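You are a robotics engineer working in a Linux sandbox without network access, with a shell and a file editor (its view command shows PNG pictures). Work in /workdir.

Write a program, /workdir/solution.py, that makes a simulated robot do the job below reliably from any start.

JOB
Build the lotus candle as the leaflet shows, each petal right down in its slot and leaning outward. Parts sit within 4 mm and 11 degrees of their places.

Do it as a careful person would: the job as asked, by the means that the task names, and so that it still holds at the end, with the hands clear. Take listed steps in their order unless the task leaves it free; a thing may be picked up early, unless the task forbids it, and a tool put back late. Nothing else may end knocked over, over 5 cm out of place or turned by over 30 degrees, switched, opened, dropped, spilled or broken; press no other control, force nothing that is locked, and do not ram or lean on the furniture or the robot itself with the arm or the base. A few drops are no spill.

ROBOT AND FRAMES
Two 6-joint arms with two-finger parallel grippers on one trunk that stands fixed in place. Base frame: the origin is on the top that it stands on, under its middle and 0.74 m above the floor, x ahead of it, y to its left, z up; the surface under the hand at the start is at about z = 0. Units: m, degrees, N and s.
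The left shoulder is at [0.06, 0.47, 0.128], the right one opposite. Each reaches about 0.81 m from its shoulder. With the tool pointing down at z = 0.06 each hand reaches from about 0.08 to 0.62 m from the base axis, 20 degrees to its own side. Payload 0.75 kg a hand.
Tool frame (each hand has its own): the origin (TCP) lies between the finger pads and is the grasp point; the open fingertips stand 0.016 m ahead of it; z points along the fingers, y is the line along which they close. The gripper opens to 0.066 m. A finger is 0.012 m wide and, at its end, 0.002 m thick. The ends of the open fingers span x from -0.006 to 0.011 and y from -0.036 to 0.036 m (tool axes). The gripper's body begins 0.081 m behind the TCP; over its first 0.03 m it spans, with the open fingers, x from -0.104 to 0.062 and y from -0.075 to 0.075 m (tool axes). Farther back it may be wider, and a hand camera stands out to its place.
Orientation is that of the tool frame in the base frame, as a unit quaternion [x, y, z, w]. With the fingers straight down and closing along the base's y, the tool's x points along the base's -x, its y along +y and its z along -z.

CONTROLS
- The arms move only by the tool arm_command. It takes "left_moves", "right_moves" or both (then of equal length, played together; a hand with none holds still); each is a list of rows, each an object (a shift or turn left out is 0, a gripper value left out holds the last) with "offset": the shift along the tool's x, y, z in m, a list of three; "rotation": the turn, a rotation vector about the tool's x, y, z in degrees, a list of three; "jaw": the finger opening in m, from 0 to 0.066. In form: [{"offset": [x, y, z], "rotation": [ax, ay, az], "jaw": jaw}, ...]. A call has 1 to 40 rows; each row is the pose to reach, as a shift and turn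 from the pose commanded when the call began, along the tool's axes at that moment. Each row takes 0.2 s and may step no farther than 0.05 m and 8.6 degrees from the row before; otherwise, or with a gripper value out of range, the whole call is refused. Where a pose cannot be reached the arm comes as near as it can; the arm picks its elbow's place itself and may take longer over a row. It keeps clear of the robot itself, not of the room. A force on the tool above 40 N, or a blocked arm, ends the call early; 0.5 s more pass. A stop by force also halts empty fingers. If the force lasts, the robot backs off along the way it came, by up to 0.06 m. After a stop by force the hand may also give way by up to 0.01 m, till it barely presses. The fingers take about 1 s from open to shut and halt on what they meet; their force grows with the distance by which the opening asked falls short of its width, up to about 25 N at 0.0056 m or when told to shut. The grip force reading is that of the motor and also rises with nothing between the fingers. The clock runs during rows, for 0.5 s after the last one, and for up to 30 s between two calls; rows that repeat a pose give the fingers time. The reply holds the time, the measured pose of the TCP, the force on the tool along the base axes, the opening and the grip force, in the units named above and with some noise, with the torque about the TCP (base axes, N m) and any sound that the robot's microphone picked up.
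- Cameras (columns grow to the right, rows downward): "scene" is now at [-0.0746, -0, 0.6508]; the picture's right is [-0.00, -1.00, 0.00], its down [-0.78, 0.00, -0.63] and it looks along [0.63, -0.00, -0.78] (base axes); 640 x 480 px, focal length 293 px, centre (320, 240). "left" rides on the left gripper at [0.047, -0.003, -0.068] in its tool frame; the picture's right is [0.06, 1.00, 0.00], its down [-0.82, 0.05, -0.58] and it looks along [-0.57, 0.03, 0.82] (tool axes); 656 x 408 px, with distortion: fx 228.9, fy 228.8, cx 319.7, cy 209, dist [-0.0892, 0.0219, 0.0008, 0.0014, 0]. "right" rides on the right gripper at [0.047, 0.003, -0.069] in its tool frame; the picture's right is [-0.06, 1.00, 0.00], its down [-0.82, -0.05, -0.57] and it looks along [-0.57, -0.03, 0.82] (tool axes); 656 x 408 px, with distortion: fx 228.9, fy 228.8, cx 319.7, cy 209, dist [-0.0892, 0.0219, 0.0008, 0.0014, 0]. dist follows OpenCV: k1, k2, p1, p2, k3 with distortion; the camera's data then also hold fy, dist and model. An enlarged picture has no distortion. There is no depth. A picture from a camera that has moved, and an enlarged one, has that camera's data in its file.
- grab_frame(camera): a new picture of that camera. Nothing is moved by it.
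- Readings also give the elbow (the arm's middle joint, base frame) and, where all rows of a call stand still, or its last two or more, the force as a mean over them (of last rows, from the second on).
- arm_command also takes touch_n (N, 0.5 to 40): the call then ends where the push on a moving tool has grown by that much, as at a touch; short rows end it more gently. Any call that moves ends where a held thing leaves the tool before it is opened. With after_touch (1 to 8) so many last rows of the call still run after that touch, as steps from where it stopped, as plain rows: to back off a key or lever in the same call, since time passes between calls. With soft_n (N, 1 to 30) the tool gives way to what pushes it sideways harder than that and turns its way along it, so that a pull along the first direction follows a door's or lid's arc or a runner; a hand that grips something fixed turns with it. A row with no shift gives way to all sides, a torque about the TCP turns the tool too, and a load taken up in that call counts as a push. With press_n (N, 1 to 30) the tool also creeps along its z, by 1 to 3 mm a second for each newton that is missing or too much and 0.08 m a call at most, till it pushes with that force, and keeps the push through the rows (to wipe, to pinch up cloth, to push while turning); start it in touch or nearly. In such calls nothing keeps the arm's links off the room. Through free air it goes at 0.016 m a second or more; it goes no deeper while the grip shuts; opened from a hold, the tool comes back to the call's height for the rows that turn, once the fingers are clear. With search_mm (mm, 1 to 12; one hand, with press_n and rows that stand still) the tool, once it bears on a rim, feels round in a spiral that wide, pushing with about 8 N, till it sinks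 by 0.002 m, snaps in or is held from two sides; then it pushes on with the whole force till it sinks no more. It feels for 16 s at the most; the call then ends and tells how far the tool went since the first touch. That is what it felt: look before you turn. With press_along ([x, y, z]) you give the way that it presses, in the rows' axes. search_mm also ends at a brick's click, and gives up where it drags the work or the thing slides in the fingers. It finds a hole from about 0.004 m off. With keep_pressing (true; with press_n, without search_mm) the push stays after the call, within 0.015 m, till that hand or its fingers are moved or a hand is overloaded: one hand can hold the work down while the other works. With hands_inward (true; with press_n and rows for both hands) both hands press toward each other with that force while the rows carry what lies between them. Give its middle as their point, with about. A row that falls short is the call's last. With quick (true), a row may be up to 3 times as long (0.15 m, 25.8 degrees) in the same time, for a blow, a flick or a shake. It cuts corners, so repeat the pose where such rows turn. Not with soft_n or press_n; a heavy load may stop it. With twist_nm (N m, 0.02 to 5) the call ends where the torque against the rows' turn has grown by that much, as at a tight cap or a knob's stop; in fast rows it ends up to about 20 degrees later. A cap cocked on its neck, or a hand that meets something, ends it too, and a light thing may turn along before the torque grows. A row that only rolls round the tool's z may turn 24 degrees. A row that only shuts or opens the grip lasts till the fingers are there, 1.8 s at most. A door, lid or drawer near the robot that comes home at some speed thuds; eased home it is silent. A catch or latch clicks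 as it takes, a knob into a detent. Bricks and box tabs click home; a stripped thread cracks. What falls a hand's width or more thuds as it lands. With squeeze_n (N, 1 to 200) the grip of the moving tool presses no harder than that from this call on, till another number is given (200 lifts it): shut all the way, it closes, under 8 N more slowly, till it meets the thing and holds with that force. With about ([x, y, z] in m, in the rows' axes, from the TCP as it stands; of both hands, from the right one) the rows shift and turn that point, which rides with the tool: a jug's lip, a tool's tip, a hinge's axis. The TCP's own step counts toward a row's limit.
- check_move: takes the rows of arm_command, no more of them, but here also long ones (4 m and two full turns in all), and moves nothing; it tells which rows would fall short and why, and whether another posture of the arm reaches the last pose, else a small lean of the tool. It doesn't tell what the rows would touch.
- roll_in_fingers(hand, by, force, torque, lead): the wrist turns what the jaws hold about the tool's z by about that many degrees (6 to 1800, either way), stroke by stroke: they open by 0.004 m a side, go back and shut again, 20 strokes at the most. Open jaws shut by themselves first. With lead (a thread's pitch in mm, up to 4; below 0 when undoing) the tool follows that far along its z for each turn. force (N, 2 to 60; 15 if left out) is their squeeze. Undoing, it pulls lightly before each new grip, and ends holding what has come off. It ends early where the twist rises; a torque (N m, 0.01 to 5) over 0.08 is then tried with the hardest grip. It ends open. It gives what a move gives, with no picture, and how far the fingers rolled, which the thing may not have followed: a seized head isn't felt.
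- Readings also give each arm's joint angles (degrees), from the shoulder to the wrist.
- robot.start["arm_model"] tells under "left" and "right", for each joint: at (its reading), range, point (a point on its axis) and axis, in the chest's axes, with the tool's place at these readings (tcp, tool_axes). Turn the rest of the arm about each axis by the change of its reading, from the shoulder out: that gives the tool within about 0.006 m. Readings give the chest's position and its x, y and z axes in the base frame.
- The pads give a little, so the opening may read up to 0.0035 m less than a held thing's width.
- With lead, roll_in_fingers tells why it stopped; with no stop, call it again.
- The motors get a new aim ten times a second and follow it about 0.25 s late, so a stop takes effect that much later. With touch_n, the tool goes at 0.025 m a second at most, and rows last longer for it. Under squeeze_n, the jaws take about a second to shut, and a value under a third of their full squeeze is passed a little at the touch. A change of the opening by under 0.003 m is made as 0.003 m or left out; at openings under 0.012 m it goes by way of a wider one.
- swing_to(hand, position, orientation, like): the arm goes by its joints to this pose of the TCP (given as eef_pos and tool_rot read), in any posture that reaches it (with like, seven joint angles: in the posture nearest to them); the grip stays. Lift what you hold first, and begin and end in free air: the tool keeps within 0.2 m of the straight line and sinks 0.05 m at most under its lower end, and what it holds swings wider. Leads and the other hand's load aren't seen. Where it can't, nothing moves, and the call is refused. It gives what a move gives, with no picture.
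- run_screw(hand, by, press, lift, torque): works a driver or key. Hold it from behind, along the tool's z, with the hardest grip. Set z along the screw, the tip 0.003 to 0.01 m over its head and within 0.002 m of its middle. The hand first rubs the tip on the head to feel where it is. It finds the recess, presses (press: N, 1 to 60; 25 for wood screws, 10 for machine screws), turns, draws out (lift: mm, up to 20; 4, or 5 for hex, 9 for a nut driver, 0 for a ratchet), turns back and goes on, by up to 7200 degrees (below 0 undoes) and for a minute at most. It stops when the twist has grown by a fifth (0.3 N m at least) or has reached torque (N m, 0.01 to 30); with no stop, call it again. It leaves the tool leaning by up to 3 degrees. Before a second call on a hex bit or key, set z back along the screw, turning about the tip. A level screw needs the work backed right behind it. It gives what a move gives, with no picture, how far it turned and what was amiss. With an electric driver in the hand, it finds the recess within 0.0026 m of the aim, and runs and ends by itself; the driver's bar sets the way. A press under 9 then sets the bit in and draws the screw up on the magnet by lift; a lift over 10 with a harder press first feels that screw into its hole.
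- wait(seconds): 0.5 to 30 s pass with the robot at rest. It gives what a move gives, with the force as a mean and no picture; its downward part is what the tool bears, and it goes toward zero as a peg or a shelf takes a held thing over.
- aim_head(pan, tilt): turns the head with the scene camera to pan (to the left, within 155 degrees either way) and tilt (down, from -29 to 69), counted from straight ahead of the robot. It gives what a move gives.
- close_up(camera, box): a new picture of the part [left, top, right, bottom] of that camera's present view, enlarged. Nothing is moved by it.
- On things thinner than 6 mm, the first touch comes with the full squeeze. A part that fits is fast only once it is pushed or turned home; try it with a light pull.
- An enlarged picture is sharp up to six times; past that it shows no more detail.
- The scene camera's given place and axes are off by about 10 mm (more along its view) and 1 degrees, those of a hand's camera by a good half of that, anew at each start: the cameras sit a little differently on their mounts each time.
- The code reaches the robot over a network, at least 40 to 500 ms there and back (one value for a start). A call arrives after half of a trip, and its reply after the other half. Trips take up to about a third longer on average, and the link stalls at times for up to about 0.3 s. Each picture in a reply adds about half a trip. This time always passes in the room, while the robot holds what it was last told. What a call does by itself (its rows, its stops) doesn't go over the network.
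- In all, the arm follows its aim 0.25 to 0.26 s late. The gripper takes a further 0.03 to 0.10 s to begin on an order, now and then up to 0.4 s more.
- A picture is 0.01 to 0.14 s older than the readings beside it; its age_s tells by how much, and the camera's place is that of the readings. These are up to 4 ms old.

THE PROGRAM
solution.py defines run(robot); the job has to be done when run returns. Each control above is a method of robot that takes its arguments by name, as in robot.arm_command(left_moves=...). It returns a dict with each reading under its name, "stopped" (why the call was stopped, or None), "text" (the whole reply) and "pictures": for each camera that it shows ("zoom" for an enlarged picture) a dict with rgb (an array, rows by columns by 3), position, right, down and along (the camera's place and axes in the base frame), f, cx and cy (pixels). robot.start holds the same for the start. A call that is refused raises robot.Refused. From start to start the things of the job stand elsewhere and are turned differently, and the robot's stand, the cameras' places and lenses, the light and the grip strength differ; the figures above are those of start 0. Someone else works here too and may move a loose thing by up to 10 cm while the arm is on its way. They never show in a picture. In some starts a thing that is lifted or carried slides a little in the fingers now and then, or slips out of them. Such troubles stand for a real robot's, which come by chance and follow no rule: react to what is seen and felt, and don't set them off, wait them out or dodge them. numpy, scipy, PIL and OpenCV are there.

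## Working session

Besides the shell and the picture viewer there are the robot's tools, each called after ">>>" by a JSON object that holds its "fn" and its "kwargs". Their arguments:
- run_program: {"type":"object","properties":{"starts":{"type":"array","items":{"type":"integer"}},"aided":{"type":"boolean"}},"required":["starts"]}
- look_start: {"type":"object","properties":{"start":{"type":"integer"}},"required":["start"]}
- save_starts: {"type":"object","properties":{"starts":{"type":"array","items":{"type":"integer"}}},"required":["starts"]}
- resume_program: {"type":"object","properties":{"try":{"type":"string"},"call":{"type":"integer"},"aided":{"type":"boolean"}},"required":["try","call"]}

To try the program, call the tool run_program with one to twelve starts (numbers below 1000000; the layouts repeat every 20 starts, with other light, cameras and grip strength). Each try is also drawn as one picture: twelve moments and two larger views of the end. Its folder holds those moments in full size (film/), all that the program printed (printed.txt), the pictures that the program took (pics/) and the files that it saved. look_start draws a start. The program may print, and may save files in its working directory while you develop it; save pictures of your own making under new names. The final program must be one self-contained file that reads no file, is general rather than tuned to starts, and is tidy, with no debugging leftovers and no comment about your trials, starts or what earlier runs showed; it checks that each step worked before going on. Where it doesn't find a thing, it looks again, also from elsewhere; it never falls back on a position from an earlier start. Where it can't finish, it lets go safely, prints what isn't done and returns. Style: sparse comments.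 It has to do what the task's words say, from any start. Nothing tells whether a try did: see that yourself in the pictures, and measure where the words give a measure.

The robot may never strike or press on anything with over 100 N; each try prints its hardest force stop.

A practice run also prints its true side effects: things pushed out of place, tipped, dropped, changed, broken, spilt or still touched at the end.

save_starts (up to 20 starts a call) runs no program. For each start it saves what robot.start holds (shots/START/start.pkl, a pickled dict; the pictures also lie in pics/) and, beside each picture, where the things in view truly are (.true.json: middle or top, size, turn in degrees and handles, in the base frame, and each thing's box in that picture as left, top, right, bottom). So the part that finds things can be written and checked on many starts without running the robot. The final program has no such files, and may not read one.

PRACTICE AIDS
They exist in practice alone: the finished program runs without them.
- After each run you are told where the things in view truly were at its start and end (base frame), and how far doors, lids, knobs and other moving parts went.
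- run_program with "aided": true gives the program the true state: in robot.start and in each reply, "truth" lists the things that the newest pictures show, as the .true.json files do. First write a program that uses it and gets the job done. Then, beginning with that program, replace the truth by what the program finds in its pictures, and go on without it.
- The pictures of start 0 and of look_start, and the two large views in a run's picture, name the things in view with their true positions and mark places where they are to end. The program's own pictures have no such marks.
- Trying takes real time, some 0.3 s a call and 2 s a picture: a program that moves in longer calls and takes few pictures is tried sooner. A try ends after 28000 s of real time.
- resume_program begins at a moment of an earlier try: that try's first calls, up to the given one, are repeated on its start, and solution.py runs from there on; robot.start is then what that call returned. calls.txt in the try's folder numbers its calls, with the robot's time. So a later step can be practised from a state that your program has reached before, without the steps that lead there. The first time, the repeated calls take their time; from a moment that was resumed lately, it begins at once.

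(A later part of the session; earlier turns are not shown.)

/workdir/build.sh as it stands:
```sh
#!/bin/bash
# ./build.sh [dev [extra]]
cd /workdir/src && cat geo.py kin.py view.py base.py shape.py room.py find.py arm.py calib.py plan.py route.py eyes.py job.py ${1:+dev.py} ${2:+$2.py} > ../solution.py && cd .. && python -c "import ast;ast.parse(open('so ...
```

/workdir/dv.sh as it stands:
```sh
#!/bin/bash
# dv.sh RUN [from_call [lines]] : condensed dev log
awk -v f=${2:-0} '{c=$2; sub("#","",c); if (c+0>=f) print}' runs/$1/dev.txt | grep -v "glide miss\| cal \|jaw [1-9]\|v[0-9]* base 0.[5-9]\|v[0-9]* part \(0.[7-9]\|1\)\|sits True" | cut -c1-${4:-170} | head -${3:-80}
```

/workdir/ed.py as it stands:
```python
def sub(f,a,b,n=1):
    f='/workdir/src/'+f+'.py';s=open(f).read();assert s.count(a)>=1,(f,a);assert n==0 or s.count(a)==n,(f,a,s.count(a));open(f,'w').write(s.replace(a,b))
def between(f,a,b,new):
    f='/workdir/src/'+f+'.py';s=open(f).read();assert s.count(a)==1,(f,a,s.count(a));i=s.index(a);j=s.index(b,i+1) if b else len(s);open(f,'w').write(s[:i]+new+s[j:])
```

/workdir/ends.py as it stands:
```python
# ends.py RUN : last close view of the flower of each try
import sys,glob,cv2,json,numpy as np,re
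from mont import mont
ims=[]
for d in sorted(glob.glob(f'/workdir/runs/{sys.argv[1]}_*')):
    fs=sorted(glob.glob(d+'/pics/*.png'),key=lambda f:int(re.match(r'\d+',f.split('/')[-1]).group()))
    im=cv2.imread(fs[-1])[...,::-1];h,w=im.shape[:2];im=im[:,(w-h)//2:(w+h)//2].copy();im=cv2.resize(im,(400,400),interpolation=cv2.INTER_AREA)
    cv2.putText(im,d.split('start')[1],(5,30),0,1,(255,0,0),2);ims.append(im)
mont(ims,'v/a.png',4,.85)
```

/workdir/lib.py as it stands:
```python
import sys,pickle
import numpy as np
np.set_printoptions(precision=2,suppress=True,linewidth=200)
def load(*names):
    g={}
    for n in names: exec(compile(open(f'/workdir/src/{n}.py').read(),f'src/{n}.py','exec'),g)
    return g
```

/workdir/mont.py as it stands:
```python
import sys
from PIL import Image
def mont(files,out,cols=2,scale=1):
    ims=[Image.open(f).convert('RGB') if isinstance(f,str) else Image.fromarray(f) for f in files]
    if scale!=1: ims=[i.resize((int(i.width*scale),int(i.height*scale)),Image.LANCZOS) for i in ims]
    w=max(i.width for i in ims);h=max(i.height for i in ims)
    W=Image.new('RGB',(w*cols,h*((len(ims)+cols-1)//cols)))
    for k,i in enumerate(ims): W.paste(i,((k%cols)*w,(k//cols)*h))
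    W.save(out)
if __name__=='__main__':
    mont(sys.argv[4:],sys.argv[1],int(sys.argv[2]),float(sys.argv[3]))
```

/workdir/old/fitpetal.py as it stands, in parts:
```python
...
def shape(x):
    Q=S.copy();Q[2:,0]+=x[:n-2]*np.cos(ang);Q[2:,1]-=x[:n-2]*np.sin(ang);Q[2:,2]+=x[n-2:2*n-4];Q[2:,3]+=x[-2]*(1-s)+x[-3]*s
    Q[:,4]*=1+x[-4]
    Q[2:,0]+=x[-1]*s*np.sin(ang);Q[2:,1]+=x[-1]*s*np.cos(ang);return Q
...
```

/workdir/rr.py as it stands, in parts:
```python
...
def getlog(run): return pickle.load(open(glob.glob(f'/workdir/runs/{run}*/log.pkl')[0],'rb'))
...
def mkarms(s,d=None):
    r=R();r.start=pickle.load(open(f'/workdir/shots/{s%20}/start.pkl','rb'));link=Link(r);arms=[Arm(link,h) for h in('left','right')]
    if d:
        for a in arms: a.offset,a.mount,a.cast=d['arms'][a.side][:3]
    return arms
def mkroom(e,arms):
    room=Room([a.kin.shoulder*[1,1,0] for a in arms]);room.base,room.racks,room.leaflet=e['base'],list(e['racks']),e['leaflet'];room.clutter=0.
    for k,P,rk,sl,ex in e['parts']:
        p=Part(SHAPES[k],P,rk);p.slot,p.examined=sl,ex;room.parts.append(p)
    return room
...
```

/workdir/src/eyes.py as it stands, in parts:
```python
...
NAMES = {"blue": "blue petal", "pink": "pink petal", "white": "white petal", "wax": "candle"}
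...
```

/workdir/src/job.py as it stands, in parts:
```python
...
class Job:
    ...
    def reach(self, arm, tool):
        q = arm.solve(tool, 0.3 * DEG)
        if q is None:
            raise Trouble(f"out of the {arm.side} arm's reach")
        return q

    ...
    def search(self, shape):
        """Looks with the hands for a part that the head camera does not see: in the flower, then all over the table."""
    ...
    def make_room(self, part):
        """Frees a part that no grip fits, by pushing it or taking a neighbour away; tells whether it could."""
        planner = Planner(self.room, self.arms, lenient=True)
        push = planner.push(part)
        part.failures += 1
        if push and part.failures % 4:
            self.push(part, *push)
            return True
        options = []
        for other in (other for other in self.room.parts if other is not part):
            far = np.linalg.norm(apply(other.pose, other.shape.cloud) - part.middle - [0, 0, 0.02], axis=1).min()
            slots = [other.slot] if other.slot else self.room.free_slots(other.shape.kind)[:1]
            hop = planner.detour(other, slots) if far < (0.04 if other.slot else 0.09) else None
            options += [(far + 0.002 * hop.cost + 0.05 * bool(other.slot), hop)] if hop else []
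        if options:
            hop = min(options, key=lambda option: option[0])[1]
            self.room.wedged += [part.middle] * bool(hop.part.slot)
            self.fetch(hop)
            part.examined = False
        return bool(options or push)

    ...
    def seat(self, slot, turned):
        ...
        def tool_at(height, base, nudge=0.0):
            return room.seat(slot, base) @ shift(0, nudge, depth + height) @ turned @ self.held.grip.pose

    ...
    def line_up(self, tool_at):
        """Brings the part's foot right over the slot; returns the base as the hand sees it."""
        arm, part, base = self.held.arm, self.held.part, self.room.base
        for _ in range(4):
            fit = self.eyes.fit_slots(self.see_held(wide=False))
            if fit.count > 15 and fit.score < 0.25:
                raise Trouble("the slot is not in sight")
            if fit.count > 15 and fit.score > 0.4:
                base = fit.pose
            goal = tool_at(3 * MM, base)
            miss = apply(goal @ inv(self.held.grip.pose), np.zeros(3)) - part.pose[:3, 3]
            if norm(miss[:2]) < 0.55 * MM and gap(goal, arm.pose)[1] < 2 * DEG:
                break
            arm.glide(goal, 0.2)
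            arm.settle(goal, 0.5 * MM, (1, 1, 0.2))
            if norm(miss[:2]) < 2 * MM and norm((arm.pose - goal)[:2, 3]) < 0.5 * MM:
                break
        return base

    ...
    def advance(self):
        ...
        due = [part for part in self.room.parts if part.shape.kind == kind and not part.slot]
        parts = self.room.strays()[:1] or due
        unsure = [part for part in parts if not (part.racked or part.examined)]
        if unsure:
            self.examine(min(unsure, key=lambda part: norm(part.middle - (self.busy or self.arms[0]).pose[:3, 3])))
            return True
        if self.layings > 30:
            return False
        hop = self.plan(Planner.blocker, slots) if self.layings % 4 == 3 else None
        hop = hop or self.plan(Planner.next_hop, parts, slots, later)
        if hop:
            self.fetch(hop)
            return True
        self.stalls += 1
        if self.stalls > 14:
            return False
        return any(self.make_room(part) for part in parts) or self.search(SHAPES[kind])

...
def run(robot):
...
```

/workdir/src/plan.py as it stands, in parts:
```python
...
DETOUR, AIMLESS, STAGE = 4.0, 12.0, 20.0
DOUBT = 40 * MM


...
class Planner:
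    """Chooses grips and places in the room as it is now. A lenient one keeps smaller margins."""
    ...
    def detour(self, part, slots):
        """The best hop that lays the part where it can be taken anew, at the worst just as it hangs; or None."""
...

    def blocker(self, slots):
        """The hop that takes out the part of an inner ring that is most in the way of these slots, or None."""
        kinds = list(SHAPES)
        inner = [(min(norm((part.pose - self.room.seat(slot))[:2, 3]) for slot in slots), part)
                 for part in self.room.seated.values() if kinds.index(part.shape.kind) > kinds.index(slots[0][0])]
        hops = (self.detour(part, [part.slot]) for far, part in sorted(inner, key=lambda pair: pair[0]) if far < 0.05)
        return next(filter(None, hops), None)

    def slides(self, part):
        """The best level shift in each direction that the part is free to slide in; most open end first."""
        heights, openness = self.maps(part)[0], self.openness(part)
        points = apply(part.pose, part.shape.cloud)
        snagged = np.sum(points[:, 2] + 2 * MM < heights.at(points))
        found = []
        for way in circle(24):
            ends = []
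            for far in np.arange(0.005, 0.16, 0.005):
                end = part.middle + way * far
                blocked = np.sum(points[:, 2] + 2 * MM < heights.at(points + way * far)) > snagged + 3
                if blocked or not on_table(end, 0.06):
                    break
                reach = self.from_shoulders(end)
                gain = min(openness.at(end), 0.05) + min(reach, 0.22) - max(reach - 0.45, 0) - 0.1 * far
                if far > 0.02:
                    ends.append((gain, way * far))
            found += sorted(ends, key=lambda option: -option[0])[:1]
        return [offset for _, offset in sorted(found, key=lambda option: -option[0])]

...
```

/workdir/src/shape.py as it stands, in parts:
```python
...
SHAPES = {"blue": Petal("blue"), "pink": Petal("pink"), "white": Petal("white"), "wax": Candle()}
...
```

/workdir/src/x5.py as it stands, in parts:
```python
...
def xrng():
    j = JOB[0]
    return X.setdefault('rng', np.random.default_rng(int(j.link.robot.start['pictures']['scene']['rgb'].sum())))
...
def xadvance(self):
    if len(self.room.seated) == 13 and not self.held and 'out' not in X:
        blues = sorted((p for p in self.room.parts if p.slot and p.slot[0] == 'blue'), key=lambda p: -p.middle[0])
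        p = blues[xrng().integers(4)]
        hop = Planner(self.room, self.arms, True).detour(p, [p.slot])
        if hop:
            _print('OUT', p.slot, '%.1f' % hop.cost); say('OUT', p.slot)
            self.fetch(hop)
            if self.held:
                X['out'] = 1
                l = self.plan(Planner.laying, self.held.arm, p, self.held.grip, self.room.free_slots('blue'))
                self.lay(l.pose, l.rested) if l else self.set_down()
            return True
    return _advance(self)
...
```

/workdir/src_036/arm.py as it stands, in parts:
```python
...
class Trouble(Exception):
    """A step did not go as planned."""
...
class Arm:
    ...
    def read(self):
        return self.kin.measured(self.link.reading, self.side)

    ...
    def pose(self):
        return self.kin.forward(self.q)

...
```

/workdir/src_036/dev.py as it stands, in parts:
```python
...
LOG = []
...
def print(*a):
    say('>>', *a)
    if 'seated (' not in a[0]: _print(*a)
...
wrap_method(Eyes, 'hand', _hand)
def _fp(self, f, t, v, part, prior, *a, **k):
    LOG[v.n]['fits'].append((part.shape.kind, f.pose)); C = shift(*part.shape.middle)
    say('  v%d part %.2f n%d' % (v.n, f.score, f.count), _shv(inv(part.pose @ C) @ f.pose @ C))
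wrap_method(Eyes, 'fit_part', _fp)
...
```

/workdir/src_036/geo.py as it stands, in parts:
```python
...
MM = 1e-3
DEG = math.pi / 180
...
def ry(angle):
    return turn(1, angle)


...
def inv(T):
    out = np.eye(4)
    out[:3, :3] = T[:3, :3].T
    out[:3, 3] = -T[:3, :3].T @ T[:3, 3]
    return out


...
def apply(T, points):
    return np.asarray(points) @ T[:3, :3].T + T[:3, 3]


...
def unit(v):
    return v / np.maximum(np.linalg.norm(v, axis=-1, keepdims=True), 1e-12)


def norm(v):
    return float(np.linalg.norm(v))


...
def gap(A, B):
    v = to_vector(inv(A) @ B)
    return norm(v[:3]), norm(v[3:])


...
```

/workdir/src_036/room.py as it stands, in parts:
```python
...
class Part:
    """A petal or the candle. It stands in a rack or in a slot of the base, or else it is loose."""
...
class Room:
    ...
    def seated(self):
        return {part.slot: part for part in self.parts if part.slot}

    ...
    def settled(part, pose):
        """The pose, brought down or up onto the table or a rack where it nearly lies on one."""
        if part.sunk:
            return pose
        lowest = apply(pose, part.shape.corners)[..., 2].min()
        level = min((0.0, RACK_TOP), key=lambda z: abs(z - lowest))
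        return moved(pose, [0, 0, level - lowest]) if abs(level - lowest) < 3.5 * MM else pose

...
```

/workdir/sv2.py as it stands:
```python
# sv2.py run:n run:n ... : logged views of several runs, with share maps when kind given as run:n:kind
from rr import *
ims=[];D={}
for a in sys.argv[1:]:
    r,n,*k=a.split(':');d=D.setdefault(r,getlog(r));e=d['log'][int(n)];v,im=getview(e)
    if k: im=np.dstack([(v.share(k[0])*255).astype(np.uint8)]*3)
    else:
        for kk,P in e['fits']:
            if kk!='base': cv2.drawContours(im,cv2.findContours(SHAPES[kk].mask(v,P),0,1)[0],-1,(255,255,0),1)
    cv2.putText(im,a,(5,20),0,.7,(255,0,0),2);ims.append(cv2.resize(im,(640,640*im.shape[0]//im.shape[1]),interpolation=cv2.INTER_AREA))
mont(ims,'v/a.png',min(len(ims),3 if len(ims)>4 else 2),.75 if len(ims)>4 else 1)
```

```bash
cd /workdir && ./dv.sh 040_start236 408 42 190 | grep -v "part 0.[0-3]"; echo; grep -n "OUT" -A34 runs/040_start238/dev.txt | cut -c1-170| grep -v "part 0.[0-3]"; python sv2.py 040_start236:146 040_start236:147 040_start236:148 040_start236:149 040_start238:155 040_start238:156
```

```text
 803.5 #418 survey 4s v144 2 blL(80,150) piL(197,-478) whR(376,-281) whR(383,-386) whR(379,-333) whR(386,-438) waL(171,-122) seated 12
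 803.5 #418 plan 6s w41 left L [46.1 169.6 2.0|-30.0 53.9 0.0]->('table', ('blue', 1)) p-70 k0.0 c12.1 open13
 803.5 #418 plan 0s w41 right L [46.1 169.6 2.0|-30.0 53.9 0.0]->('blue', 1) p-10 k0.6 c3.5 open13
 826.5 #423   jaw 0.0 -> 39.8
 828.3 #425 seat ('blue', 1)
 836.8 #430   v149 base 0.20 n6 [-0.9 -0.1 -0.1|0.0 0.0 0.0]
 856.7 #433 >> Trouble: the right arm fell short
 856.7 #433 recover 
 858.7 #434 >> Trouble: the right arm fell short
 858.7 #434 recover 
 861.5 #436 lay [154.3 -239.8 12.3|150.0 62.6 0.0]
 873.5 #438 lay [147.9 -236.1 49.2|-30.0 81.7 -180.0]
 898.7 #451 survey 4s v154 2 blL(128,-222) piL(197,-478) whR(376,-281) whR(383,-386) whR(379,-333) whR(386,-438) waL(171,-122) seated 12
 898.7 #451 examine 
 913.8 #455    part_at 0.98
 913.8 #455 identify 1s [155, 156] ('[165.1 -241.7 1.7|154.0 53.6 -0.6]', False)
 913.8 #455 plan 5s w41 right L [165.1 -241.7 1.7|154.0 53.6 -0.6]->('table', ('blue', 1)) p-70 k0.0 c12.1 open13
 913.8 #455 plan 0s w41 right L [165.1 -241.7 1.7|154.0 53.6 -0.6]->('blue', 1) p-10 k0.6 c3.5 open13
 933.7 #463   jaw 0.0 -> 39.8
 935.5 #465 seat ('blue', 1)
 948.3 #471   v161 part 0.59 n54 [1.6 0.3 0.1|-6.1 79.3 20.0]
 948.3 #471   v161 base 0.25 n6 [-1.0 -0.2 -0.2|-0.0 0.0 0.0]
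 959.4 #473 CALL arm_command stopped in row 6 (right hand): the held thing left the tool; the commanded pose is now the measured one []
 959.4 #473 >> Trouble: stopped in row 6 (right hand): the held thing left the tool; the commanded pose is now the measured one
 959.4 #473 recover 
 961.4 #474 CALL arm_command stopped in row 5 (right hand): the held thing left the tool; the commanded pose is now the measured one []
 961.4 #474 >> Trouble: stopped in row 5 (right hand): the held thing left the tool; the commanded pose is now the measured one
 961.4 #474 recover 
 969.9 #484 survey 6s v164 2 blL(414,15) piL(197,-478) whR(376,-281) whR(379,-333) whR(383,-386) whR(386,-438) waL(171,-122) seated 12

283: 868.7 #400 OUT ('blue', 1)
284- 886.2 #404   v144 part 0.79 n38 [-0.0 0.2 -0.0|0.0 -0.0 -0.1]
285- 890.1 #406   glide miss [ 1.   0.1 -2.3]
286- 893.0 #408   jaw 0.0 -> 39.9
287- 895.6 #410   v145 part 0.79 n84 [-0.1 -0.3 0.3|0.3 0.3 0.2]
288- 895.6 #410 lay [72.3 126.0 1.3|-30.0 26.9 0.0]
289- 909.8 #412   v146 part 0.75 n85 [-0.1 -0.1 -0.2|0.2 0.0 0.1]
290- 913.5 #414   jaw 54.0 -> 53.8
291- 925.4 #423   v148 base 0.88 n882 [0.6 -0.1 -0.5|-0.1 -0.1 0.0]
292- 925.4 #424   v149 part 0.91 n76 [-0.5 -0.4 -1.2|-0.1 0.3 0.5]
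293- 925.4 #424   v149 part 1.00 n40 [0.2 0.1 0.3|0.0 1.2 -0.4]
294- 925.4 #424   v149 part 0.99 n70 [-0.4 -0.4 -0.7|-0.3 0.2 -0.2]
295- 925.4 #424   v149 part 0.96 n52 [0.7 0.8 -0.8|-0.1 0.5 -0.2]
296- 925.4 #424   v149 part 0.93 n76 [-0.2 0.4 -0.5|-0.0 0.2 -1.0]
297- 925.4 #424   v149 part 0.96 n69 [-0.2 1.2 -1.4|-0.0 0.1 -0.0]
298- 925.4 #424   v149 part 1.00 n39 [0.2 0.0 0.1|-1.3 2.5 -0.9]
299- 925.4 #424   v149 part 0.90 n45 [-0.2 0.1 -1.4|0.2 -0.1 0.2]
300- 925.4 #424   v149 part 0.97 n69 [-1.0 -0.0 0.3|1.6 0.2 2.7]
301- 925.4 #424   v149 part 1.00 n58 [-0.1 -0.4 0.6|0.3 0.2 -0.1]
302- 925.4 #424   v149 part 0.94 n67 [1.2 -1.7 -2.3|-0.8 -0.6 0.1]
303- 925.4 #424   v149 part 0.99 n68 [1.1 0.8 -1.1|-0.1 0.2 -0.8]
304- 925.4 #424 survey 6s v149 2 blL(105,110) piR(312,-410) whR(374,-439) whR(380,-334) whR(377,-387) whR(371,-492) waL(180,-262) seated 12
305- 925.4 #424 examine 
306- 943.0 #428    part_at 0.99
307- 943.0 #428 identify 1s [150, 151] ('[70.2 128.5 1.5|-30.6 52.6 -0.0]', False)
308- 943.0 #428 plan 5s w41 right L [70.2 128.5 1.5|-30.6 52.6 -0.0]->('blue', 1) p-10 k0.6 c4.4 open6
309- 961.6 #432   v152 part 0.99 n89 [-0.0 3.2 -0.2|0.3 0.0 -0.5]
310- 969.1 #437   jaw 0.0 -> 39.7
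311- 970.9 #439   v153 part 0.86 n79 [0.3 1.2 0.0|-0.1 0.1 -0.0]
312- 970.9 #439 seat ('blue', 1)
313- 976.5 #441   v154 part 0.97 n79 [0.1 -0.1 -0.0|0.4 -0.0 0.4]
314- 976.5 #442   v155 base 0.92 n274 [-0.4 0.2 0.6|-0.1 -0.1 -0.1]
```

View /workdir/v/a.png

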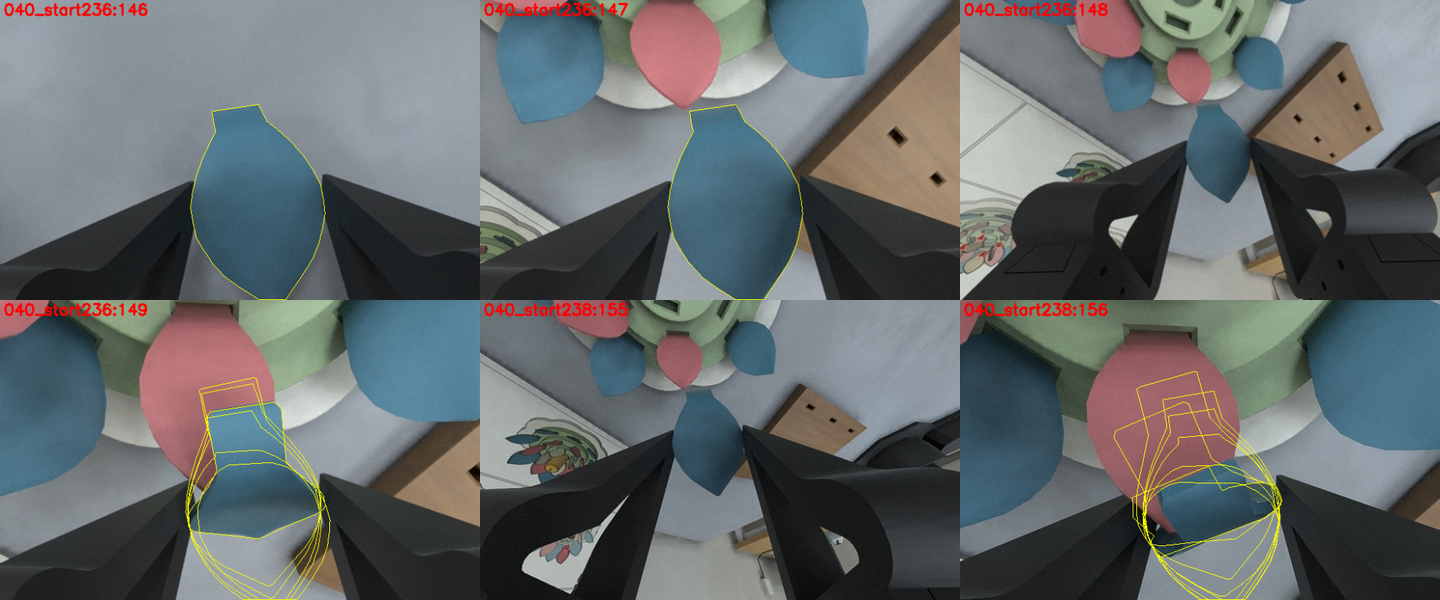

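```bash
cd /workdir && cat > t52.py <<'EOF'
import glob,re,collections
C=collections.defaultdict(lambda:[0,0,[]])
for f in sorted(glob.glob('/workdir/runs/0*/dev.txt')):
    if int(f.split('/')[-2][:3])<21: continue
    cur=None;held=None
    for l in open(f):
        m=re.search(r'plan \d+s (?:w(\d+) )?(\w+) (\w) (\[.*\])->(.*) p(-?\d+) k([\d.]+) c([\d.]+)',l)
        if m: cur=m;continue
        if 'DROP' in l or 'is seated' in l or 'make_room' in l: cur=held=None
        if cur and 'jaw 0.0 ->' in l and not held:
            held=(cur[3],cur[7],cur[2]);C[held][0]+=1;g=l.split('->')[1].strip()
        if held and 'CALL' in l and 'left the tool' in l:
            C[held][1]+=1;C[held][2].append((f.split('/')[-2][:3]+'_'+f.split('start')[1][:-8],cur[5][:12],cur[6],g));cur=held=None
        if re.search(r'#\d+ lay ',l) is None and re.search(r'jaw [1-9]',l): held=None
for k in sorted(C):
    if C[k][0]>8 or C[k][1]: print(k,*C[k])
EOF
python t52.py | cut -c1-260
```

```text
('L', '0.0', 'left') 690 2 [('025_41', "('blue', 7)", '-29', '39.9'), ('033_79', "('table', ('", '-70', '28.1')]
('L', '0.0', 'right') 367 7 [('024_32', "('pink', 2)", '-30', '35.9'), ('026_57', "('table', ('", '-70', '30.0'), ('026_57', "('table', ('", '-70', '30.0'), ('026_57', "('table', ('", '-69', '30.0'), ('033_79', "('pink', 0)", '-30', '35.9'), ('033_79', "('tabl
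('L', '0.3', 'left') 54 0 []
('L', '0.3', 'right') 74 0 []
('L', '0.5', 'left') 26 0 []
('L', '0.5', 'right') 10 0 []
('L', '0.6', 'right') 7 2 [('040_236', "('blue', 1)", '-10', '39.8'), ('040_238', "('blue', 1)", '-10', '39.7')]
('L', '1.0', 'left') 40 0 []
('L', '1.0', 'right') 37 0 []
('L', '1.3', 'left') 9 0 []
('L', '1.3', 'right') 10 0 []
('L', '2.3', 'right') 60 1 [('028_67', "('table', ('", '161', '15.3')]
('L', '2.5', 'right') 1 1 [('026_56', "('blue', 1)", '-21', '36.6')]
('L', '4.0', 'left') 19 0 []
('L', '4.0', 'right') 31 0 []
('R', '0.0', 'left') 360 0 []
('R', '0.0', 'right') 685 1 [('023_36', "('white', 3)", '-10', '29.9')]
('R', '0.3', 'left') 113 0 []
('R', '0.3', 'right') 48 0 []
('R', '0.5', 'left') 18 0 []
('R', '0.5', 'right') 112 3 [('028_65', "('white', 0)", '-9', '30.0'), ('028_67', "('pink', 0)", '0', '35.4'), ('038_203', "('white', 1)", '0', '29.6')]
('R', '0.6', 'left') 38 2 [('026_56', "('blue', 4)", '0', '39.6'), ('028_76', "('blue', 4)", '0', '39.8')]
('R', '0.6', 'right') 189 3 [('022_9', "('blue', 0)", '-10', '40.0'), ('040_222', "('blue', 4)", '-20', '39.8'), ('040_237', "('blue', 4)", '-20', '38.6')]
('R', '1.3', 'right') 19 1 [('038_216', "('blue', 6)", '-29', '37.8')]
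```

```bash
cd /workdir && python - <<'EOF'
from ed import *
between('plan','    def blocker(self, slots):','    def slides(','''    def blocker(self, slots, reach):
        """The hop that takes out the inner ring's part that comes nearest over these slots, if within reach."""
        kinds, mouth = list(SHAPES), np.outer(np.linspace(-8, 8, 5) * MM, [0, 1, 0])
        mouths = np.vstack([apply(self.room.seat(slot), mouth) for slot in slots])
        inner = [(np.linalg.norm((apply(part.pose, part.shape.cloud)[:, None] - mouths)[..., :2], axis=2).min(), part)
                 for part in self.room.seated.values() if kinds.index(part.shape.kind) > kinds.index(slots[0][0])]
        near = [part for far, part in sorted(inner, key=lambda pair: pair[0]) if far < reach]
        return next(filter(None, (self.detour(part, [part.slot]) for part in near)), None)

''')
sub('plan','DOUBT = 40 * MM\n','DOUBT, OVERHANG = 40 * MM, 3.5 * MM\n')
sub('job','''        hop = self.plan(Planner.blocker, slots) if self.layings % 4 == 3 else None
''','''        hop = self.plan(Planner.blocker, slots, 30 * MM if self.layings % 5 == 4 else OVERHANG)
''')
sub('job','''            self.room.wedged += [part.middle] * bool(hop.part.slot)
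''','''            if hop.part.slot:
                self.room.wedged.append(part.middle)
                hop = planner.blocker([hop.part.slot], OVERHANG) or hop
''')
sub('job','''            goal = tool_at(3 * MM, base)
            miss =''','''            goal = tool_at(3 * MM, base)
            if gap(goal, arm.pose)[1] > 18 * DEG:
                raise Trouble(f"the {NAMES[part.shape.kind]} has turned in the fingers")
            miss =''')
EOF
cat > t53.py <<'EOF'
# offline: plan whole builds, count the grips used
import sys,re,glob,collections,time,warnings
warnings.simplefilter('ignore')
import rr
from rr import *
STEPS = [[("blue", i) for i in (0, 2, 4, 6)], [("blue", i) for i in (1, 3, 5, 7)],[("pink", i) for i in (1, 3, 5)], [("pink", i) for i in (0, 2, 4)],[("white", i) for i in range(4)]]
def plan(room,arms,method,*a):
    s=method(Planner(room,arms),*a)
    if s and s.cost<AIMLESS: return s
    l=method(Planner(room,arms,True),*a)
    return l if l and (s is None or l.cost+3<s.cost) else s
def one(run):
    d=getlog(run);arms=mkarms(int(run.split('start')[1]),d)
    n=int(re.search(r'survey \d+s v(\d+)',open(f'/workdir/runs/{run}/dev.txt').read())[1])
    room=mkroom(d['log'][n+1]['room'],arms);out=[];t=time.process_time()
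    for p in room.parts:
        if not p.racked: p.examined=True;p.pose=room.settled(p,p.pose)
    for _ in range(40):
        steps=[f for st in STEPS for f in [[s for s in st if s not in room.seated]] if f]
        if not steps: break
        slots=steps[0];later=[s for st in steps[1:] for s in st if s[0]==slots[0][0]]
        parts=[p for p in room.parts if p.shape.kind==slots[0][0] and not p.slot]
        h=plan(room,arms,Planner.next_hop,parts,slots,later)
        if not h:
            out.append('NONE');p=parts[0] if parts else Part(SHAPES[slots[0][0]],np.eye(4))
            if not parts: room.parts.append(p)
            p.slot=slots[0];p.racked=False;p.pose=room.seat(p.slot)@ry(2*DEG);continue
        p=h.part;g=h.grip;y=inv(g.pose)[:3,:3]@unit(g.contacts[0]-g.contacts[1]);sk=math.acos(min(1,abs(y[1])))/DEG
        ax=g.pose[:3,1]*np.sign(g.pose[1,1]);tag='' if sk<1 else ('x' if abs(ax[0])<1e-3 else 'z' if abs(ax[2])<1e-3 else 'b')+'%.0f'%sk
        out.append('%s%s%s%s'%(p.shape.kind[0],h.slot[1] if h.slot else '~','R' if p.racked else 'L',tag and ':'+tag))
        if h.slot: p.slot=h.slot;p.racked=False;p.pose=room.seat(h.slot)@ry(2*DEG)
        else:
            l=plan(room,arms,Planner.laying,h.arm,p,g,[h.goal] if h.goal else slots)
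            p.racked=False;p.examined=True
            if l: p.pose=l.rested
    return run,out,time.process_time()-t
if __name__=='__main__':
    from multiprocessing import Pool
    by={}
    for f in sorted(glob.glob('/workdir/runs/0[234]*/log.pkl')):
        r=f.split('/')[-2]
        if int(r[:3]) in (25,28,33,34,38): by[int(r.split('start')[1])%20]=r
    runs=[by[k] for k in sorted(by)][::int(sys.argv[1]) if sys.argv[1:] else 1]
    with Pool(2) as p: res=p.map(one,runs,1)
    C=collections.Counter()
    for r,o,t in res:
        print(r[4:],'%.0fs'%t,' '.join(x for x in o if ':' in x or '~' in x or x=='NONE'),'|',''.join(x[1] for x in o if x[0]=='w'))
        C.update((x[2]+x[3:]) if x!='NONE' else x for x in o);C['relay']+=sum('~' in x for x in o)
    print(sorted(C.items()))
EOF
time python t53.py
```

```text
Still running in the background as job /tmp/bash_jobs.1000/be166aeeb242 (pid 13585).
```

```bash
cat /tmp/bash_jobs.1000/be166aeeb242/stdout /tmp/bash_jobs.1000/be166aeeb242/stderr
```

```text
start80 14s b3L:b8 p4R:z10 w1R:z10 w3R:z10 | 2130
start81 96s b2R:b8 b~L p4R:z10 w3R:b16 w2R:z10 w1R:b8 | 0321
start202 118s b2R:b8 b0R:b8 b4R:x11 b5R:x11 b~L p4R:z10 p~L:x11 w2R:x11 w3R:z10 w0R:z10 | 2301
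start203 118s b2R:b8 b0R:x11 b4R:x11 b6R:x11 b~L b~L p4R:z10 w2R:x11 w1R:x11 w3R:b16 | 2130
start204 92s b7L:b8 b~L:b8 p4R:z10 w3R:b16 w2R:z10 | 0321
start85 84s b0R:b8 b5R:b8 b~L p4R:z10 w1R:x11 w0R:x11 | 1023
start86 53s p4R:z10 w3R:x11 w2R:z10 | 3201
start207 110s b0R:b8 b4R:b8 b2R:b8 b5L:b8 p0R:z10 p~L w1R:x11 w0R:b16 w3R:z10 | 1032
start88 104s b2R:b8 b~L p4R:z10 w3R:z10 w1R:b16 | 0312
start209 67s b4R:b16 b0R:x11 b2R:z10 b6L:b8 b7R:x11 b~L w2R:x11 w3R:b16 w0R:x11 | 2301
start210 112s b4R:x11 b2R:z10 b0R:x11 b~L p0L:b8 p4L:z20 w0R:z10 w3R:z10 | 1032
start211 76s b6R:b8 b2R:z10 b4R:x11 b0R:b16 b1L:b8 b~L b5L:b8 b~L p4R:z10 w2R:x11 w1R:x11 w0R:b16 | 2103
start212 100s b2R:b8 b4R:b8 b0R:x11 b~L:b8 p4R:z10 w2R:x11 w1R:x11 w0R:b16 | 2103
start74 54s b2R:b8 b3L:b8 b~L p4R:z10 p2R:b8 w1R:x11 w0R:b8 w3R:b8 | 1203
start215 101s b4R:b8 b0R:b8 b5R:b8 p~L p~L w0R:x11 w3R:x11 w2R:b16 | 0321
start216 124s b6R:x11 b4R:x11 b5R:x11 b1R:b8 b~L p4R:z10 p~L w3R:z10 w0R:b16 | 2301
start217 79s b0R:x11 b2R:b8 b~L b1R:b8 b~L b~L p4R:z10 w2R:x11 w3R:b16 w0R:b16 | 2301
start218 95s b4R:b16 b0R:x11 b1R:x11 b~L b5L:b8 b~L p4R:z10 p~L w2R:x11 w3R:b16 w0R:b16 | 2301
start79 153s b2R:b8 b~L b~L p2R:z10 p~L p~L w0R:x11 w1R:z10 w3R:z10 | 0132
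[('L', 69), ('L:b8', 11), ('L:x11', 1), ('L:z20', 1), ('R', 178), ('R:b16', 17), ('R:b8', 25), ('R:x11', 36), ('R:z10', 33), ('relay', 29)]

real	15m32.994s
user	29m0.214s
sys	0m12.133s
```

```bash
cd /workdir && python - <<'EOF'
from ed import *
sub('dev',"def _fp(self, f, t, v, part, prior, *a, **k):\n","def _fp(self, f, t, v, part, prior, *a, **k):\n    if 'side' not in LOG[v.n]: return\n")
sub('x5',"p = blues[xrng().integers(4)]","p = [b for b in blues if Planner(self.room, self.arms, True).blocker([b.slot], OVERHANG)][xrng().integers(2)]")
EOF
./build.sh dev x5
```

```text
2847 solution.py
```

>>> {"fn": "run_program", "kwargs": {"starts": [256,257,231]}}

```text
start 256: the program ran to its end; ended at 1565 s after 783 calls; force stops 0; side effects: none; picture: runs/041_start256/film.png
truly, at the start (base frame, m): lotus base middle [0.35, -0.088, 0.026], turned -99.0 degrees; lotus petal middle [0.221, 0.233, 0.035], turned -75.0 degrees; lotus petal middle [0.239, 0.166, 0.035], turned -75.0 degrees; lotus petal middle [0.258, 0.098, 0.035], turned -75.0 degrees; lotus petal middle [0.288, 0.252, 0.035], turned -75.0 degrees; lotus petal middle [0.307, 0.184, 0.035], turned -75.0 degrees; lotus petal middle [0.325, 0.117, 0.035], turned -75.0 degrees; lotus petal middle [0.569, 0.14, 0.002], turned -134.0 degrees; lotus petal middle [0.388, 0.153, 0.035], turned -75.0 degrees; lotus petal middle [0.243, -0.302, 0.039], turned -86.0 degrees; lotus petal middle [0.248, -0.372, 0.039], turned -86.0 degrees; lotus petal middle [0.195, -0.476, 0.002], turned 158.0 degrees; lotus petal middle [0.313, -0.297, 0.039], turned -86.0 degrees; lotus petal middle [0.318, -0.367, 0.039], turned -86.0 degrees; lotus petal middle [0.322, -0.437, 0.039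], turned -86.0 degrees; lotus petal middle [0.376, -0.284, 0.038], turned -86.0 degrees
truly, at the end (base frame, m): lotus base middle [0.35, -0.088, 0.026], turned -99.0 degrees; lotus petal middle [0.274, -0.041, 0.04], turned 58.0 degrees; lotus petal middle [0.437, -0.068, 0.04], turned -77.0 degrees; lotus petal middle [0.371, -0.175, 0.04], turned -167.0 degrees; lotus petal middle [0.329, -0.001, 0.04], turned 13.0 degrees; lotus petal middle [0.263, -0.109, 0.04], turned 103.0 degrees; lotus petal middle [0.426, -0.135, 0.04], turned -122.0 degrees; lotus petal middle [0.303, -0.164, 0.04], turned 148.0 degrees; lotus petal middle [0.397, -0.012, 0.04], turned -32.0 degrees; lotus petal middle [0.388, -0.042, 0.057], turned -39.0 degrees; lotus petal middle [0.291, -0.078, 0.057], turned 81.0 degrees; lotus petal middle [0.329, -0.032, 0.057], turned 21.0 degrees; lotus petal middle [0.372, -0.144, 0.057], turned -159.0 degrees; lotus petal middle [0.409, -0.097, 0.057], turned -99.0 degrees; lotus petal middle [0.312, -0.135, 0.057], turned 141.0 degrees; lotus petal middle [0.377, -0.069, 0.069], turned -54.0 degrees
Trouble: stopped in row 10 (right hand): the held thing left the tool; the commanded pose is now the measured one
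OUT ('blue', 6) 2.7
The pink petal is not as expected; looking again.
DOUBT 14 ('blue', 5)
DOUBT 18 ('blue', 5)
DOUBT 19 ('blue', 2)
The lotus candle is built.
time 1563 calls 783 seated 19

start 257: the program ran to its end; ended at 1573 s after 676 calls; force stops 0; side effects: none; picture: runs/041_start257/film.png
truly, at the start (base frame, m): lotus base middle [0.346, -0.11, 0.026], turned -91.0 degrees; lotus petal middle [0.203, 0.217, 0.019], turned -107.0 degrees; lotus petal middle [0.246, 0.15, 0.035], turned -86.0 degrees; lotus petal middle [0.251, 0.08, 0.035], turned -86.0 degrees; lotus petal middle [0.377, 0.345, 0.002], turned 113.0 degrees; lotus petal middle [0.316, 0.155, 0.035], turned -86.0 degrees; lotus petal middle [0.321, 0.085, 0.035], turned -86.0 degrees; lotus petal middle [0.411, 0.202, 0.019], turned 58.0 degrees; lotus petal middle [0.389, 0.107, 0.035], turned -86.0 degrees; lotus petal middle [0.292, -0.313, 0.039], turned -108.0 degrees; lotus petal middle [0.27, -0.38, 0.039], turned -108.0 degrees; lotus petal middle [0.249, -0.447, 0.039], turned -108.0 degrees; lotus petal middle [0.358, -0.335, 0.039], turned -108.0 degrees; lotus petal middle [0.337, -0.401, 0.039], turned -108.0 degrees; lotus petal middle [0.316, -0.468, 0.039], turned -108.0 degrees; lotus petal middle [0.421, -0.345, 0.038], turned -108.0 degrees
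truly, at the end (base frame, m): lotus base middle [0.346, -0.11, 0.026], turned -91.0 degrees; lotus petal middle [0.429, -0.145, 0.04], turned -114.0 degrees; lotus petal middle [0.379, -0.193, 0.04], turned -159.0 degrees; lotus petal middle [0.263, -0.143, 0.04], turned 111.0 degrees; lotus petal middle [0.311, -0.192, 0.04], turned 156.0 degrees; lotus petal middle [0.313, -0.026, 0.04], turned 21.0 degrees; lotus petal middle [0.43, -0.077, 0.04], turned -69.0 degrees; lotus petal middle [0.264, -0.074, 0.04], turned 66.0 degrees; lotus petal middle [0.383, -0.028, 0.04], turned -24.0 degrees; lotus petal middle [0.286, -0.108, 0.057], turned 89.0 degrees; lotus petal middle [0.317, -0.057, 0.057], turned 29.0 degrees; lotus petal middle [0.406, -0.111, 0.057], turned -91.0 degrees; lotus petal middle [0.377, -0.058, 0.057], turned -31.0 degrees; lotus petal middle [0.375, -0.162, 0.057], turned -151.0 degrees; lotus petal middle [0.315, -0.161, 0.057], turned 149.0 degrees; lotus petal middle [0.324, -0.086, 0.069], turned 44.0 degrees
OUT ('blue', 1) 2.6
DOUBT 14 ('pink', 0)
DOUBT 18 ('white', 0)
DOUBT 19 ('pink', 2)
The lotus candle is built.
time 1570 calls 676 seated 19

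start 231: the program ran to its end; ended at 1539 s after 700 calls; force stops 0; side effects: none; picture: runs/041_start231/film.png
truly, at the start (base frame, m): lotus base middle [0.355, -0.092, 0.026], turned -92.0 degrees; lotus petal middle [0.24, 0.255, 0.002], turned 140.0 degrees; lotus petal middle [0.302, 0.145, 0.035], turned -89.0 degrees; lotus petal middle [0.304, 0.075, 0.035], turned -89.0 degrees; lotus petal middle [0.333, 0.319, 0.002], turned -107.0 degrees; lotus petal middle [0.372, 0.147, 0.035], turned -89.0 degrees; lotus petal middle [0.374, 0.077, 0.035], turned -89.0 degrees; lotus petal middle [0.461, 0.226, 0.019], turned 69.0 degrees; lotus petal middle [0.443, 0.096, 0.035], turned -89.0 degrees; lotus petal middle [0.294, -0.307, 0.039], turned -96.0 degrees; lotus petal middle [0.286, -0.376, 0.039], turned -96.0 degrees; lotus petal middle [0.278, -0.446, 0.039], turned -96.0 degrees; lotus petal middle [0.363, -0.314, 0.039], turned -96.0 degrees; lotus petal middle [0.356, -0.384, 0.039], turned -96.0 degrees; lotus petal middle [0.348, -0.454, 0.039], turned -96.0 degrees; lotus petal middle [0.427, -0.313, 0.038], turned -96.0 degrees
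truly, at the end (base frame, m): lotus base middle [0.355, -0.092, 0.026], turned -92.0 degrees; lotus petal middle [0.318, -0.174, 0.04], turned 155.0 degrees; lotus petal middle [0.393, -0.011, 0.04], turned -25.0 degrees; lotus petal middle [0.271, -0.123, 0.04], turned 110.0 degrees; lotus petal middle [0.439, -0.062, 0.04], turned -70.0 degrees; lotus petal middle [0.274, -0.055, 0.04], turned 65.0 degrees; lotus petal middle [0.386, -0.176, 0.04], turned -160.0 degrees; lotus petal middle [0.436, -0.13, 0.04], turned -115.0 degrees; lotus petal middle [0.324, -0.008, 0.04], turned 20.0 degrees; lotus petal middle [0.327, -0.039, 0.057], turned 28.0 degrees; lotus petal middle [0.415, -0.095, 0.057], turned -92.0 degrees; lotus petal middle [0.387, -0.042, 0.057], turned -32.0 degrees; lotus petal middle [0.295, -0.09, 0.057], turned 88.0 degrees; lotus petal middle [0.383, -0.145, 0.057], turned -152.0 degrees; lotus petal middle [0.323, -0.143, 0.057], turned 148.0 degrees; lotus petal middle [0.378, -0.117, 0.069], turned -137.0 degrees
OUT ('blue', 1) 2.9
DOUBT 14 ('pink', 4)
DOUBT 18 ('white', 2)
DOUBT 19 ('pink', 3)
The lotus candle is built.
time 1535 calls 700 seated 19
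```

```bash
cd /workdir && for s in 256 257 231; do echo == $s; sed -n '/OUT/,/DOUBT/p' runs/041_start$s/dev.txt | grep "plan \|blocker\|>>\|OUT\|lay \|seat " | cut -c1-150 | head -24; done; grep -B8 "left the tool" runs/041_start256/dev.txt | cut -c1-140 | head -12; grep -A6 "DOUBT" runs/041_start*/dev.txt | grep "identify\|part_at" | cut -c10-140; python meas.py 040 041; python ends.py 041
```

```text
== 256
 955.8 #467 OUT ('blue', 6)
 999.3 #474 lay [166.2 -220.0 1.6|180.0 38.8 0.0]
1026.5 #487 blocker ('pink', 5) 1.9
1053.2 #493 lay [74.3 197.2 1.6|-60.0 39.6 -0.0]
1070.3 #498 plan 0s w41 right L [169.1 -220.0 2.0|180.0 53.9 0.0]->('blue', 6) p-20 k0.3 c2.1 open13
1087.0 #505 seat ('blue', 6)
1120.3 #526 >> The blue petal is seated (12 of 19).
1141.7 #538 plan 5s w37 right L [75.9 201.1 2.1|-61.5 68.1 -1.7]->('pink', 5) p-30 k0.0 c1.1 open13
1167.5 #547 seat ('pink', 5)
1175.8 #549 seat ('pink', 5)
1191.1 #562 >> The pink petal is seated (13 of 19).
1191.1 #562 plan 8s w41 right L [211.4 -443.0 2.2|-108.8 67.6 3.5]->('table', ('pink', 2)) p-91 k4.0 c11.3 open13
1217.0 #573 lay [118.4 -180.0 3.4|180.0 68.8 0.0]
1235.8 #578 plan 0s w37 right L [118.4 -180.0 2.3|180.0 68.8 0.0]->('pink', 2) p-30 k0.0 c1.1 open13
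1246.1 #581 >> The pink petal is not as expected; looking again.
1256.4 #585 plan 0s w37 right L [110.8 -191.5 2.1|155.9 67.9 -1.2]->('pink', 2) p-30 k0.3 c2.0 open13
1271.9 #593 seat ('pink', 2)
1292.9 #605 >> The pink petal is seated (14 of 19).
== 257
 859.5 #384 OUT ('blue', 1)
 911.9 #395 lay [64.0 177.7 3.4|-60.0 26.9 0.0]
 982.6 #412 blocker ('pink', 1) 2.2
1014.9 #420 lay [120.8 -102.2 2.0|-150.0 52.2 -0.0]
1039.3 #425 plan 0s w41 right L [64.5 178.4 1.6|-60.7 52.4 -1.5]->('blue', 1) p-20 k0.0 c0.1 open13
1063.9 #434 seat ('blue', 1)
1089.5 #450 >> The blue petal is seated (12 of 19).
1096.0 #458 plan 0s w37 right R [349.6 -327.4 7.9|-17.3 3.2 0.3]->('pink', 1) p0 k0.0 c0.1 open13
1125.1 #465 seat ('pink', 1)
1144.4 #477 >> The pink petal is seated (13 of 19).
1144.4 #477 plan 0s w37 right L [123.3 -100.8 2.3|-150.0 68.8 0.0]->('pink', 2) p-30 k0.0 c1.1 open13
1162.3 #484 seat ('pink', 2)
1193.0 #502 >> The pink petal is seated (14 of 19).
== 231
 933.5 #410 OUT ('blue', 1)
 987.7 #421 lay [91.9 -131.3 1.6|60.0 38.8 0.0]
1018.1 #434 blocker ('pink', 1) 2.2
1052.7 #442 lay [92.2 130.8 2.0|-60.0 52.2 0.0]
1073.7 #447 plan 0s w41 right L [90.4 -133.9 2.0|60.0 53.9 0.0]->('blue', 1) p-20 k0.0 c0.1 open13
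1088.5 #454 seat ('blue', 1)
1107.9 #466 >> The blue petal is seated (12 of 19).
1114.5 #474 plan 0s w37 right R [256.8 -445.1 7.9|-3.7 2.9 0.6]->('pink', 1) p-10 k0.3 c0.3 open13
1132.8 #480 seat ('pink', 1)
1153.6 #493 >> The pink petal is seated (13 of 19).
1153.6 #493 plan 0s w37 right L [90.8 133.3 2.3|-60.0 68.8 0.0]->('pink', 2) p-30 k0.0 c1.1 open13
1160.7 #495 plan 0s w37 right L [91.2 129.7 2.0|-61.5 67.6 -0.3]->('pink', 2) p-30 k0.0 c1.8 open13
1176.1 #504 seat ('pink', 2)
1197.7 #516 >> The pink petal is seated (14 of 19).
 219.2 #112   v41 part 1.00 n67 [1.7 -0.4 -1.1|0.6 2.4 -0.2]
 219.2 #112   sits True [-0.1 0.3 -0.1|0.1 2.7 0.1]
 219.2 #112 >> The blue petal is seated (2 of 19).
 219.2 #112 plan 8s w41 right R [306.8 114.7 8.2|15.6 3.5 0.0]->('blue', 0) p-30 k0.6 c1.2 open13
 233.1 #114   v42 part 1.00 n53 [-2.3 0.6 -1.2|-0.2 -0.1 -0.2]
 237.4 #116   jaw 0.0 -> 39.2
 240.3 #118   v43 part 0.94 n66 [-0.2 0.6 -0.2|-1.2 0.5 0.0]
 240.3 #118 seat ('blue', 0)
 243.9 #119 CALL arm_command stopped in row 10 (right hand): the held thing left the tool; the commanded pose is now the measured one ['hear
 243.9 #119 >> Trouble: stopped in row 10 (right hand): the held thing left the tool; the commanded pose is now the measured one
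start231/dev.txt-1227.8 #534    part_at 1.02
start231/dev.txt-1430.0 #643    part_at 1.00
start231/dev.txt-1522.6 #692    part_at 0.84
start256/dev.txt-1317.3 #623    part_at 1.15
start256/dev.txt-1480.2 #724    part_at 1.14
start256/dev.txt-1556.3 #775    part_at 1.14
start257/dev.txt-1249.8 #520    part_at 1.12
start257/dev.txt-1481.7 #621    part_at 1.05
start257/dev.txt-1563.2 #668    part_at 0.94Traceback (most recent call last):
  File "/workdir/meas.py", line 9, in <module>
    v=View(p,given_pose(p),rough_cast(p['rgb']))
  File "/workdir/solution.py", line 2759, in _view
    LOG.append(dict(p=p, view=self.pose, cast=self.cast, call=CALLS[0], room=_room(JOB[0].room), fits=[]))
                                                                                   ~~~^^^
IndexError: list index out of range
```

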